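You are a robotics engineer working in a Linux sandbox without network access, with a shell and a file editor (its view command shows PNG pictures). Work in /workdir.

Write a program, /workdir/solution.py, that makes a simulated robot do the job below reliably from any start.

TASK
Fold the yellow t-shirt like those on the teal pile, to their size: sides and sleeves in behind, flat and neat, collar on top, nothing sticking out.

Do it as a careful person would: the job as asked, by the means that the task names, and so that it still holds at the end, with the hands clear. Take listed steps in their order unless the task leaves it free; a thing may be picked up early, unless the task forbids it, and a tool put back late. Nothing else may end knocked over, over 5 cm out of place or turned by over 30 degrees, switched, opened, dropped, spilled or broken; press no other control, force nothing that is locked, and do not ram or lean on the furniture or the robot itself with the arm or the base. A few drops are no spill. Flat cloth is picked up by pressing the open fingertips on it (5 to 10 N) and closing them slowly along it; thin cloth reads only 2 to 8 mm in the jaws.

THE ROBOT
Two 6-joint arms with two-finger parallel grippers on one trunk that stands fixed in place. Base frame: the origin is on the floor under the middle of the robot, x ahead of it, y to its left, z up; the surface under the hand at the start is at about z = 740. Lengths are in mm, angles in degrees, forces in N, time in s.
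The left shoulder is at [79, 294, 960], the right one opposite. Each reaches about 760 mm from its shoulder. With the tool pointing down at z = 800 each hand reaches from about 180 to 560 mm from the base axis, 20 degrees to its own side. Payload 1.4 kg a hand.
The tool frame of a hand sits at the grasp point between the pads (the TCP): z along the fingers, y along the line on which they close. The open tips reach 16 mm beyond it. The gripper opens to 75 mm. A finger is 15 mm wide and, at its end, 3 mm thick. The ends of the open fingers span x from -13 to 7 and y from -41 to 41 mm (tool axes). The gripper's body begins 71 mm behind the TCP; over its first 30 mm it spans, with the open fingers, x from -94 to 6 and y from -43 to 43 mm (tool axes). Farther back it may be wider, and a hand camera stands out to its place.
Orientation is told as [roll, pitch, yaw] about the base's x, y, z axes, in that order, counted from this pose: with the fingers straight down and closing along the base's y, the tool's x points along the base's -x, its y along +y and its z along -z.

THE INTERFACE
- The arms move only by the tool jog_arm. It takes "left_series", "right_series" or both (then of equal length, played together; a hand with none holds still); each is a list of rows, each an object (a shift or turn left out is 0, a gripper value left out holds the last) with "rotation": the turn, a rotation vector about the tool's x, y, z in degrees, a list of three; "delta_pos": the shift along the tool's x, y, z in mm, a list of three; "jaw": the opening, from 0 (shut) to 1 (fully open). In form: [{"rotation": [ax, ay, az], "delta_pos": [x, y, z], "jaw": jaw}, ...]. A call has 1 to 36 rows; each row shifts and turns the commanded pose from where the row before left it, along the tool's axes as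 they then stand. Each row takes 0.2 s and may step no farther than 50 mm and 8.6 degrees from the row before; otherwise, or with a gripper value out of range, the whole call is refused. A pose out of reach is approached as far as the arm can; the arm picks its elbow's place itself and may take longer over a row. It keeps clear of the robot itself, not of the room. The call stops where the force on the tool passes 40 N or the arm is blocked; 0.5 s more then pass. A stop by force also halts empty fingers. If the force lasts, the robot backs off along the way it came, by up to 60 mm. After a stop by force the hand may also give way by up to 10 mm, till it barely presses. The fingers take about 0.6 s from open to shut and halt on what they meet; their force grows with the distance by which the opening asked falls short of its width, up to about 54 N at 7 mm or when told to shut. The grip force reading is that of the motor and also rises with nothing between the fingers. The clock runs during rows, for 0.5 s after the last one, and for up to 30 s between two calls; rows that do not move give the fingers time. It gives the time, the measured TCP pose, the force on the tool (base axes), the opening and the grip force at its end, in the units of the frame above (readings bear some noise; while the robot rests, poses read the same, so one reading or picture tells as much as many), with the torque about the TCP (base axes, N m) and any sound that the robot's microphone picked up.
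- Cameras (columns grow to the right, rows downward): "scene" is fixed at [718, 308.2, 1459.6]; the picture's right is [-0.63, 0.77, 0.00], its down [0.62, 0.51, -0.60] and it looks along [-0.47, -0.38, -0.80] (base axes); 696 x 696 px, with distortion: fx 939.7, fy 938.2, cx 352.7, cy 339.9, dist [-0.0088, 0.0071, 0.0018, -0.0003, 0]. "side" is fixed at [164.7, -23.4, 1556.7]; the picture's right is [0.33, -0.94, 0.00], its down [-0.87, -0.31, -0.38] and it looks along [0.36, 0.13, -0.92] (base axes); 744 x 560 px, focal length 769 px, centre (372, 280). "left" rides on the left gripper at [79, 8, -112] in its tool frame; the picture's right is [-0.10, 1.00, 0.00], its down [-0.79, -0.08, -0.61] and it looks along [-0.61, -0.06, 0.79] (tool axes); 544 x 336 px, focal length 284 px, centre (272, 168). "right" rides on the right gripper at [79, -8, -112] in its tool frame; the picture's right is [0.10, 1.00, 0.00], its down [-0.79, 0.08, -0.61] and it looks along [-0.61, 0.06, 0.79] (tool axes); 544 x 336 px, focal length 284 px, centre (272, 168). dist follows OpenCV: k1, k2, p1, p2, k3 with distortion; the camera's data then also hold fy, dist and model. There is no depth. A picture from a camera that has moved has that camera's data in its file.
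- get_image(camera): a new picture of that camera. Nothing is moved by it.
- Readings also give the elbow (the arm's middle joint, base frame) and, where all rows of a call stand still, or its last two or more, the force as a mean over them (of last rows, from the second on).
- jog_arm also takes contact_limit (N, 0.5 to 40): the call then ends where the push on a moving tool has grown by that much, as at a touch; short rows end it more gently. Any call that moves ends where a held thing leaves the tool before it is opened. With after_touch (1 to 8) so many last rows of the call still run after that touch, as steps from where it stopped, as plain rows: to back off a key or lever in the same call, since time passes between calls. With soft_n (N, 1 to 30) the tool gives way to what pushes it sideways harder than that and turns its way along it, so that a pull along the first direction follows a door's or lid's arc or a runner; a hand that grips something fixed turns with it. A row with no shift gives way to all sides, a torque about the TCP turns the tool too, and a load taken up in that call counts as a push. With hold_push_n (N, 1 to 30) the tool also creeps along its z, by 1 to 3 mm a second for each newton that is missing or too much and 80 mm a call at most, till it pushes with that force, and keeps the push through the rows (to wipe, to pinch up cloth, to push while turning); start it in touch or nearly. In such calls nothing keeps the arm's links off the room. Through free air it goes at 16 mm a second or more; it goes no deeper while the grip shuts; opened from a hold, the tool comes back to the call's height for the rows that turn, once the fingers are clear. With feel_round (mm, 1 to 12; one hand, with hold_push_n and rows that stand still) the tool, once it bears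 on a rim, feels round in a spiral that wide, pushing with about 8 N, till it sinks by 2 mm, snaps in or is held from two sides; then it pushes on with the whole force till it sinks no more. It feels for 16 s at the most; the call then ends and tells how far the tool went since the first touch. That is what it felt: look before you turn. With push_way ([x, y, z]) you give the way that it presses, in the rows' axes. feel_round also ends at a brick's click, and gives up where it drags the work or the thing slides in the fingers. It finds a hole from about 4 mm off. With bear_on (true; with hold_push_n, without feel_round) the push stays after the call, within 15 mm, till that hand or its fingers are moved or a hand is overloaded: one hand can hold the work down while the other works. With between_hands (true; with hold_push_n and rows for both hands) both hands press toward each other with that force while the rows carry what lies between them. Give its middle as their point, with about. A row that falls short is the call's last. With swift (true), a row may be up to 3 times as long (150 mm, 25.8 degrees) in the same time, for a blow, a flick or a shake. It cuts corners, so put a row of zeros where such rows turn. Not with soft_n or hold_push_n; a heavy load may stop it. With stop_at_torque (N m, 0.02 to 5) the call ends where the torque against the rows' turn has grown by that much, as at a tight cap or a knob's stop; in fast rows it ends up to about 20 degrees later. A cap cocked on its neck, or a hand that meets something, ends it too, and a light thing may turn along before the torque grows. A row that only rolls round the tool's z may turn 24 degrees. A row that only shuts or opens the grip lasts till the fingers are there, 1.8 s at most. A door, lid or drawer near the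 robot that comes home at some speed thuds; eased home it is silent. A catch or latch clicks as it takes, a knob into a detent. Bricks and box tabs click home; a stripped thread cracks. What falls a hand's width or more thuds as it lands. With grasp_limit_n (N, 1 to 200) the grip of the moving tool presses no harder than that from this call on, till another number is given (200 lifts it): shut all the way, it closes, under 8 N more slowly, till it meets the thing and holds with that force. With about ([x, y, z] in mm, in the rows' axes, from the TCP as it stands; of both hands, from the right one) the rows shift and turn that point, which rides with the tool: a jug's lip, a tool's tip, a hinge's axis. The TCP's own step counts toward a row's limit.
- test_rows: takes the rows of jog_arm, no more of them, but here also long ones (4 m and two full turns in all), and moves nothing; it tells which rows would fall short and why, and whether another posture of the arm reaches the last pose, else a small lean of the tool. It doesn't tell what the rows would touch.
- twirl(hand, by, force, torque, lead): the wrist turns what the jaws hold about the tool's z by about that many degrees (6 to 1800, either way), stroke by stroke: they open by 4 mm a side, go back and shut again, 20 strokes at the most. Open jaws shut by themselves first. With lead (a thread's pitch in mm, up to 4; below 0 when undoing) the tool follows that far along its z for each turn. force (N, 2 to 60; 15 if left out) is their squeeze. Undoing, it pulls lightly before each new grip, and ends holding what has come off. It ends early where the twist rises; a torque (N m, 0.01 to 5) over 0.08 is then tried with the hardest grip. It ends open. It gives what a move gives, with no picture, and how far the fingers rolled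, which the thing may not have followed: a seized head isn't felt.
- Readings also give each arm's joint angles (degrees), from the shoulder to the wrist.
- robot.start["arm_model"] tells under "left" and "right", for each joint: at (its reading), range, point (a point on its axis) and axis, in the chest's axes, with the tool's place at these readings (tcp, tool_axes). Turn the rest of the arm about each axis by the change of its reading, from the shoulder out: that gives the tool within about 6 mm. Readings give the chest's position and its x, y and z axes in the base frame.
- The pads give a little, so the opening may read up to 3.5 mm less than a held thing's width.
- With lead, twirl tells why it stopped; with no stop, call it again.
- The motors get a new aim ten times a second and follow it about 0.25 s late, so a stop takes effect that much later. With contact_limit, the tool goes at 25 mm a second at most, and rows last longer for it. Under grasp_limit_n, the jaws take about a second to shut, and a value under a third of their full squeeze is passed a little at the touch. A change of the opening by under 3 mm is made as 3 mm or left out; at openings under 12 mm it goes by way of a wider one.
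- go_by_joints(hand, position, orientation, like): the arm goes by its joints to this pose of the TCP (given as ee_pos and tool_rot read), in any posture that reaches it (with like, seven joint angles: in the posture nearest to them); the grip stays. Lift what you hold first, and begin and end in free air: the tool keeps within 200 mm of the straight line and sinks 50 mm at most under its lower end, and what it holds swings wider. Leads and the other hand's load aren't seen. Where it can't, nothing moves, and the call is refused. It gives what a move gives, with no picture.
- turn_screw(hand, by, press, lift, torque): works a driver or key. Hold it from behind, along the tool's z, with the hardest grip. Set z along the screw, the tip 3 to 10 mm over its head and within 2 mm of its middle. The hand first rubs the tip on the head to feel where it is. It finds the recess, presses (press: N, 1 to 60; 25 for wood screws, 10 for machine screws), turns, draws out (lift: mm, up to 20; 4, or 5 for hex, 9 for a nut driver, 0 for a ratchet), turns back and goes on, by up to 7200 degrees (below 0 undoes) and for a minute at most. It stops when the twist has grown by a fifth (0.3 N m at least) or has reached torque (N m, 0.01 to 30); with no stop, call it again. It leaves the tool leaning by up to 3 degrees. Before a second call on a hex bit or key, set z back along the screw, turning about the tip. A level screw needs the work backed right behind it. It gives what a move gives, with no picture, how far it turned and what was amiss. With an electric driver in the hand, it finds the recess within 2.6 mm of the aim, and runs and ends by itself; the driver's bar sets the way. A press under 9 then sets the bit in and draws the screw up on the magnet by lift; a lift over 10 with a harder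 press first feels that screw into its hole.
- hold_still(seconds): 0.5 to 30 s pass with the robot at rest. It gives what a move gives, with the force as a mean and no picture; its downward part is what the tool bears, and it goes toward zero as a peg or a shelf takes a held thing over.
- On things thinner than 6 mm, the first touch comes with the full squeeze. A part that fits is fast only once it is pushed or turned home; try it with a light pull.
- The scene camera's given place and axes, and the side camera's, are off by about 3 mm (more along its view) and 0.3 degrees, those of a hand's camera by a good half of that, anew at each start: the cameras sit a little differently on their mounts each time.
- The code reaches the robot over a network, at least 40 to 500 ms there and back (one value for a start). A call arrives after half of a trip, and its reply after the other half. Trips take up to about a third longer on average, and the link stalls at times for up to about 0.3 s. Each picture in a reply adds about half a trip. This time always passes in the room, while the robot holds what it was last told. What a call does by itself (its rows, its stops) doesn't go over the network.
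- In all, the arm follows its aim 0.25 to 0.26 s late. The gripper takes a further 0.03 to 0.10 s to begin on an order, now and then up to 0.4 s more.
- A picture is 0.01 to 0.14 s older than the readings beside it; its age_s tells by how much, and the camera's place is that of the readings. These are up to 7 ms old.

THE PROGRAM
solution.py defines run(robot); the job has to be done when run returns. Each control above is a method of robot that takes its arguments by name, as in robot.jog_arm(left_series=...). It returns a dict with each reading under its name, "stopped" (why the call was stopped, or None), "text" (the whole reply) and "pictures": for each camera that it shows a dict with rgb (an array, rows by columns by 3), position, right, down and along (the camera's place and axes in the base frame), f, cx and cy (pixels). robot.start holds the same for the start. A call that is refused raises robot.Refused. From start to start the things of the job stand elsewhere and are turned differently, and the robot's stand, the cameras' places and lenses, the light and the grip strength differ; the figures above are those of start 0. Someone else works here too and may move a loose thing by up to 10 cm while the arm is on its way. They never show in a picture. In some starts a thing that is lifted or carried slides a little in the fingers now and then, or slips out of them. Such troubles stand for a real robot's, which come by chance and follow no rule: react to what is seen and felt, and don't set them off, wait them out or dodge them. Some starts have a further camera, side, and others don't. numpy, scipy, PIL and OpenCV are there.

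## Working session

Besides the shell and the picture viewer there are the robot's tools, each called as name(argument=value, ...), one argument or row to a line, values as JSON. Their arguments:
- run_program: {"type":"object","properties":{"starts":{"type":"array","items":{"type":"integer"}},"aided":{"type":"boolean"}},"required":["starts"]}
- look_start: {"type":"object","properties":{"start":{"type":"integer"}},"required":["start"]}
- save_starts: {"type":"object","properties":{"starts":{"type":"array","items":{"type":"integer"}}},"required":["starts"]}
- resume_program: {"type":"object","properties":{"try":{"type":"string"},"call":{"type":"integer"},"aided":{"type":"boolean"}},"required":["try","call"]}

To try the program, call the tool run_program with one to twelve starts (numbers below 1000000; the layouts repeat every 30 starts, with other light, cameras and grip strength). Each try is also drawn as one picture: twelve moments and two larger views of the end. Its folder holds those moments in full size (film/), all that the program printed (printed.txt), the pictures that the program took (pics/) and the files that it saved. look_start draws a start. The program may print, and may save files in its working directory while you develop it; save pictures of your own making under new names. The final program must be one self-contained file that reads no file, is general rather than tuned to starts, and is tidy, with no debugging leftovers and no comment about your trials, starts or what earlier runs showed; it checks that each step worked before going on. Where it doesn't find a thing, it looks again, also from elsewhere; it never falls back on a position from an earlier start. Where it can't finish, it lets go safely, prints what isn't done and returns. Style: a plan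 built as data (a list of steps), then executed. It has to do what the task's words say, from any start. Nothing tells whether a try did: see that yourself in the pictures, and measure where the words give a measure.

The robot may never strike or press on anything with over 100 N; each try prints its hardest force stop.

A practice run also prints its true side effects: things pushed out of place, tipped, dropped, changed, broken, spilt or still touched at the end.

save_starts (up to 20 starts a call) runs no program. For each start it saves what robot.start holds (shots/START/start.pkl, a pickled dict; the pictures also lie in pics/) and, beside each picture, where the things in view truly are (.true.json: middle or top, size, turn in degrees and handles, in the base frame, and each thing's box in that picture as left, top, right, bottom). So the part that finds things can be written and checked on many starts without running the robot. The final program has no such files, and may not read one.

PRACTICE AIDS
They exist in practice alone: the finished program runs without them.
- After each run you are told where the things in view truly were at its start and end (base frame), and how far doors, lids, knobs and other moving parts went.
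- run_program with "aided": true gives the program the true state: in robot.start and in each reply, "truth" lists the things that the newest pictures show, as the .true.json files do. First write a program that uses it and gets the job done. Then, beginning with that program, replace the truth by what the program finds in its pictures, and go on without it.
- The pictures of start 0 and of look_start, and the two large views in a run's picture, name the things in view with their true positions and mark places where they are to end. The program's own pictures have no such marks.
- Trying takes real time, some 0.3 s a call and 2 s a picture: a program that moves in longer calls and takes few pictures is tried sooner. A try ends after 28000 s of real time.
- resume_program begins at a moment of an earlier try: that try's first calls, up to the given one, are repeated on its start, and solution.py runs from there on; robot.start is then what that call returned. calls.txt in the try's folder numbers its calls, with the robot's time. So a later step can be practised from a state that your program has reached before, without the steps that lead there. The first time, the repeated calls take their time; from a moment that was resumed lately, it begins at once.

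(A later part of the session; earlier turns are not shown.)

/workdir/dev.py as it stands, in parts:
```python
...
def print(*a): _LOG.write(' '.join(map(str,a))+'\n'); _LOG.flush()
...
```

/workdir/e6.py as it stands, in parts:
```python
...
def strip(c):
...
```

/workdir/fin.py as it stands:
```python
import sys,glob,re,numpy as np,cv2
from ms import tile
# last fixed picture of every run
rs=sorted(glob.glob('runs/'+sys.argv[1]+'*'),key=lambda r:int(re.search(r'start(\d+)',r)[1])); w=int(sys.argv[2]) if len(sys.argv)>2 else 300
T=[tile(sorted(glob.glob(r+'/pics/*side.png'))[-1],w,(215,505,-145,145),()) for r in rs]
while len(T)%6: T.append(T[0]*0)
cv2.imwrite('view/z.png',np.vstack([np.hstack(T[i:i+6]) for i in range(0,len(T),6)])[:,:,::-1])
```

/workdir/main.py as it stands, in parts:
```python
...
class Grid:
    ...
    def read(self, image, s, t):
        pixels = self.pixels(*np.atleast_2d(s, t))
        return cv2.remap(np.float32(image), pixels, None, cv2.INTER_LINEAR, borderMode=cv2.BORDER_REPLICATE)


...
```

View /workdir/view/z.png

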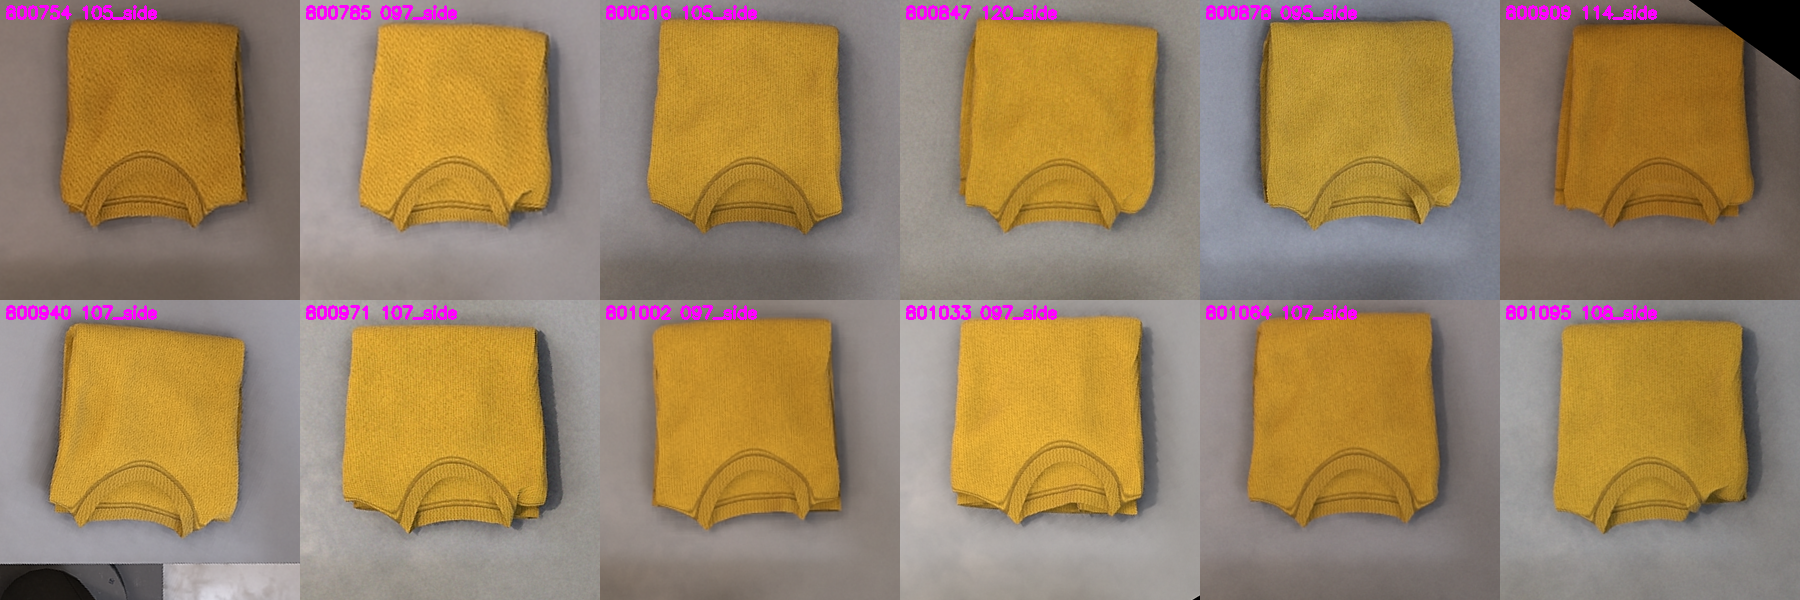

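run_program(
  starts=[801126,801157,801188,801219,801250,801281],
)

```text
start 801126: the program ran to its end; ended at 154 s after 87 calls; force stops 0; side effects: none; picture: runs/071_start801126/film.png
truly, at the start (base frame, mm): yellow t-shirt middle [494.0, 130.0, 742.0], its own corners (two of the hem, then the upper outer ends) [[294.0, -27.0, 742.0], [284.0, 274.0, 742.0], [588.0, 363.0, 743.0], [602.0, -97.0, 743.0]], the middle of its top edge [674.0, 136.0, 742.0], 100% lying open; folded teal t-shirt middle [409.0, -300.0, 770.0], turned -93.0 degrees; folded teal t-shirt middle [415.0, -296.0, 750.0], turned -95.0 degrees
truly, at the end (base frame, mm): yellow t-shirt middle [393.0, 4.0, 751.0], its own corners (two of the hem, then the upper outer ends) [[309.0, -38.0, 756.0], [312.0, 28.0, 750.0], [369.0, -16.0, 745.0], [373.0, 55.0, 753.0]], the middle of its top edge [298.0, -1.0, 744.0], 28% lying open; folded teal t-shirt middle [409.0, -300.0, 770.0], turned -93.0 degrees; folded teal t-shirt middle [415.0, -296.0, 750.0], turned -95.0 degrees; glazed lid middle [464.0, 645.0, 758.0], turned 0.0 degrees
The shirt is folded to about 197 x 180 mm.

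start 801157: the program ran to its end; ended at 139 s after 84 calls; force stops 0; side effects: none; picture: runs/071_start801157/film.png
truly, at the start (base frame, mm): yellow t-shirt middle [426.0, 105.0, 742.0], its own corners (two of the hem, then the upper outer ends) [[222.0, -47.0, 742.0], [220.0, 254.0, 742.0], [525.0, 336.0, 743.0], [528.0, -124.0, 743.0]], the middle of its top edge [606.0, 106.0, 742.0], 100% lying open; folded teal t-shirt middle [375.0, -294.0, 770.0], turned -100.0 degrees; folded teal t-shirt middle [379.0, -290.0, 750.0], turned -103.0 degrees
truly, at the end (base frame, mm): yellow t-shirt middle [391.0, 9.0, 751.0], its own corners (two of the hem, then the upper outer ends) [[305.0, -29.0, 750.0], [310.0, 38.0, 749.0], [365.0, -16.0, 746.0], [366.0, 62.0, 755.0]], the middle of its top edge [294.0, -5.0, 747.0], 28% lying open; glazed lid middle [314.0, 645.0, 758.0], turned 0.0 degrees; folded teal t-shirt middle [375.0, -294.0, 770.0], turned -100.0 degrees; folded teal t-shirt middle [379.0, -290.0, 750.0], turned -103.0 degrees
The shirt is folded to about 200 x 177 mm.

start 801188: the program ran to its end; ended at 158 s after 87 calls; force stops 0; side effects: none; picture: runs/071_start801188/film.png
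truly, at the start (base frame, mm): yellow t-shirt middle [436.0, 58.0, 742.0], its own corners (two of the hem, then the upper outer ends) [[205.0, -49.0, 742.0], [264.0, 246.0, 742.0], [580.0, 264.0, 743.0], [490.0, -188.0, 743.0]], the middle of its top edge [612.0, 23.0, 742.0], 100% lying open; folded teal t-shirt middle [315.0, -343.0, 770.0], turned -113.0 degrees; folded teal t-shirt middle [318.0, -341.0, 750.0], turned -115.0 degrees; glazed lid middle [364.0, 545.0, 758.0], turned 0.0 degrees
truly, at the end (base frame, mm): yellow t-shirt middle [389.0, -2.0, 750.0], its own corners (two of the hem, then the upper outer ends) [[303.0, -18.0, 750.0], [312.0, 52.0, 749.0], [355.0, -32.0, 749.0], [358.0, 51.0, 754.0]], the middle of its top edge [294.0, -8.0, 749.0], 28% lying open; folded teal t-shirt middle [315.0, -343.0, 770.0], turned -113.0 degrees; folded teal t-shirt middle [318.0, -341.0, 750.0], turned -115.0 degrees
The shirt is folded to about 198 x 182 mm.

start 801219: the program ran to its end; ended at 143 s after 79 calls; force stops 0; side effects: none; picture: runs/071_start801219/film.png
truly, at the start (base frame, mm): yellow t-shirt middle [395.0, 121.0, 742.0], its own corners (two of the hem, then the upper outer ends) [[187.0, -26.0, 742.0], [192.0, 275.0, 742.0], [500.0, 350.0, 743.0], [492.0, -111.0, 743.0]], the middle of its top edge [575.0, 118.0, 742.0], 100% lying open; folded teal t-shirt middle [312.0, -290.0, 770.0], turned -84.0 degrees; folded teal t-shirt middle [318.0, -282.0, 750.0], turned -87.0 degrees; glazed lid middle [364.0, 645.0, 758.0], turned 0.0 degrees
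truly, at the end (base frame, mm): yellow t-shirt middle [389.0, -1.0, 752.0], its own corners (two of the hem, then the upper outer ends) [[297.0, -26.0, 754.0], [296.0, 32.0, 757.0], [355.0, -49.0, 750.0], [363.0, 44.0, 758.0]], the middle of its top edge [299.0, 4.0, 751.0], 27% lying open; folded teal t-shirt middle [312.0, -290.0, 770.0], turned -84.0 degrees; folded teal t-shirt middle [318.0, -282.0, 750.0], turned -87.0 degrees; glazed lid middle [364.0, 645.0, 758.0], turned 0.0 degrees; short divider middle [364.0, 825.0, 770.0], turned 0.0 degrees; divider rack middle [364.0, 825.0, 753.0], turned -90.0 degrees; short divider middle [364.0, 857.0, 770.0], turned 0.0 degrees
The shirt is folded to about 188 x 175 mm.

start 801250: the program ran to its end; ended at 139 s after 83 calls; force stops 0; side effects: none; picture: runs/071_start801250/film.png
truly, at the start (base frame, mm): yellow t-shirt middle [504.0, -48.0, 742.0], its own corners (two of the hem, then the upper outer ends) [[300.0, -200.0, 742.0], [298.0, 102.0, 742.0], [604.0, 183.0, 743.0], [606.0, -278.0, 743.0]], the middle of its top edge [684.0, -47.0, 742.0], 100% lying open; folded teal t-shirt middle [452.0, -461.0, 770.0], turned -88.0 degrees; folded teal t-shirt middle [458.0, -456.0, 750.0], turned -91.0 degrees; glazed lid middle [414.0, 495.0, 758.0], turned 0.0 degrees
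truly, at the end (base frame, mm): yellow t-shirt middle [390.0, -1.0, 751.0], its own corners (two of the hem, then the upper outer ends) [[305.0, -43.0, 750.0], [316.0, 43.0, 749.0], [363.0, -11.0, 745.0], [357.0, 30.0, 751.0]], the middle of its top edge [293.0, -7.0, 742.0], 30% lying open; glazed lid middle [414.0, 495.0, 758.0], turned 0.0 degrees; folded teal t-shirt middle [452.0, -461.0, 770.0], turned -88.0 degrees; folded teal t-shirt middle [458.0, -456.0, 750.0], turned -91.0 degrees; short divider middle [414.0, 675.0, 770.0], turned 0.0 degrees; divider rack middle [414.0, 675.0, 753.0], turned -90.0 degrees
The shirt is folded to about 199 x 193 mm.

start 801281: the program ran to its end; ended at 180 s after 79 calls; force stops 0; side effects: none; picture: runs/071_start801281/film.png
truly, at the start (base frame, mm): yellow t-shirt middle [452.0, -12.0, 742.0], its own corners (two of the hem, then the upper outer ends) [[291.0, -209.0, 742.0], [216.0, 83.0, 742.0], [492.0, 236.0, 743.0], [607.0, -210.0, 743.0]], the middle of its top edge [626.0, 33.0, 742.0], 100% lying open; folded teal t-shirt middle [364.0, -448.0, 770.0], turned -86.0 degrees; folded teal t-shirt middle [370.0, -442.0, 750.0], turned -89.0 degrees; glazed lid middle [364.0, 495.0, 758.0], turned 0.0 degrees
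truly, at the end (base frame, mm): yellow t-shirt middle [386.0, 4.0, 751.0], its own corners (two of the hem, then the upper outer ends) [[301.0, -28.0, 754.0], [293.0, 45.0, 750.0], [357.0, -22.0, 747.0], [352.0, 47.0, 754.0]], the middle of its top edge [294.0, 3.0, 748.0], 29% lying open; folded teal t-shirt middle [364.0, -448.0, 770.0], turned -86.0 degrees; glazed lid middle [364.0, 495.0, 758.0], turned 0.0 degrees; folded teal t-shirt middle [370.0, -442.0, 750.0], turned -89.0 degrees
The shirt is folded to about 195 x 190 mm.
```

```bash
cd /workdir && python3 fin.py 071 300; cmp main.py solution.py && echo same; grep -nE "open\(|pickle|truth|/workdir|import " solution.py; awk 'length>120' solution.py | wc -l; cat runs/069*/printed.txt runs/070*/printed.txt runs/071*/printed.txt | python3 -c "
import sys,re
L=sys.stdin.read().strip().split('\n'); S=[tuple(map(int,re.findall(r'\d+',l))) for l in L if 'folded to' in l]
print(len(L),len(S),min(a for a,b in S),max(a for a,b in S),min(b for a,b in S),max(b for a,b in S))"
```

```text
same
6:import re
7:from collections import Counter, namedtuple
8:from contextlib import suppress
9:from functools import partial
11:import cv2
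12:import numpy as np
13:from scipy.optimize import minimize
14:from scipy.spatial.transform import Rotation
0
30 30 188 206 175 195
```

View /workdir/view/z.png

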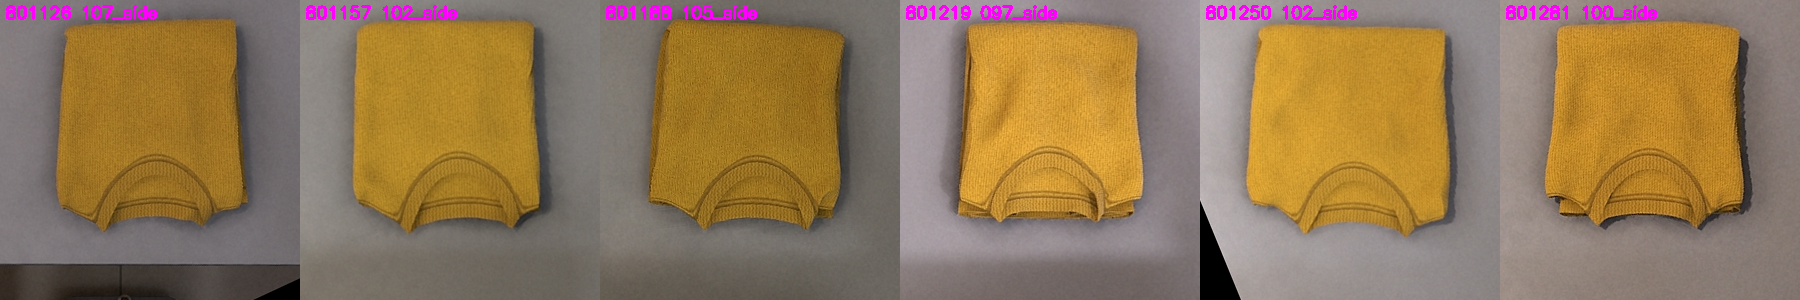

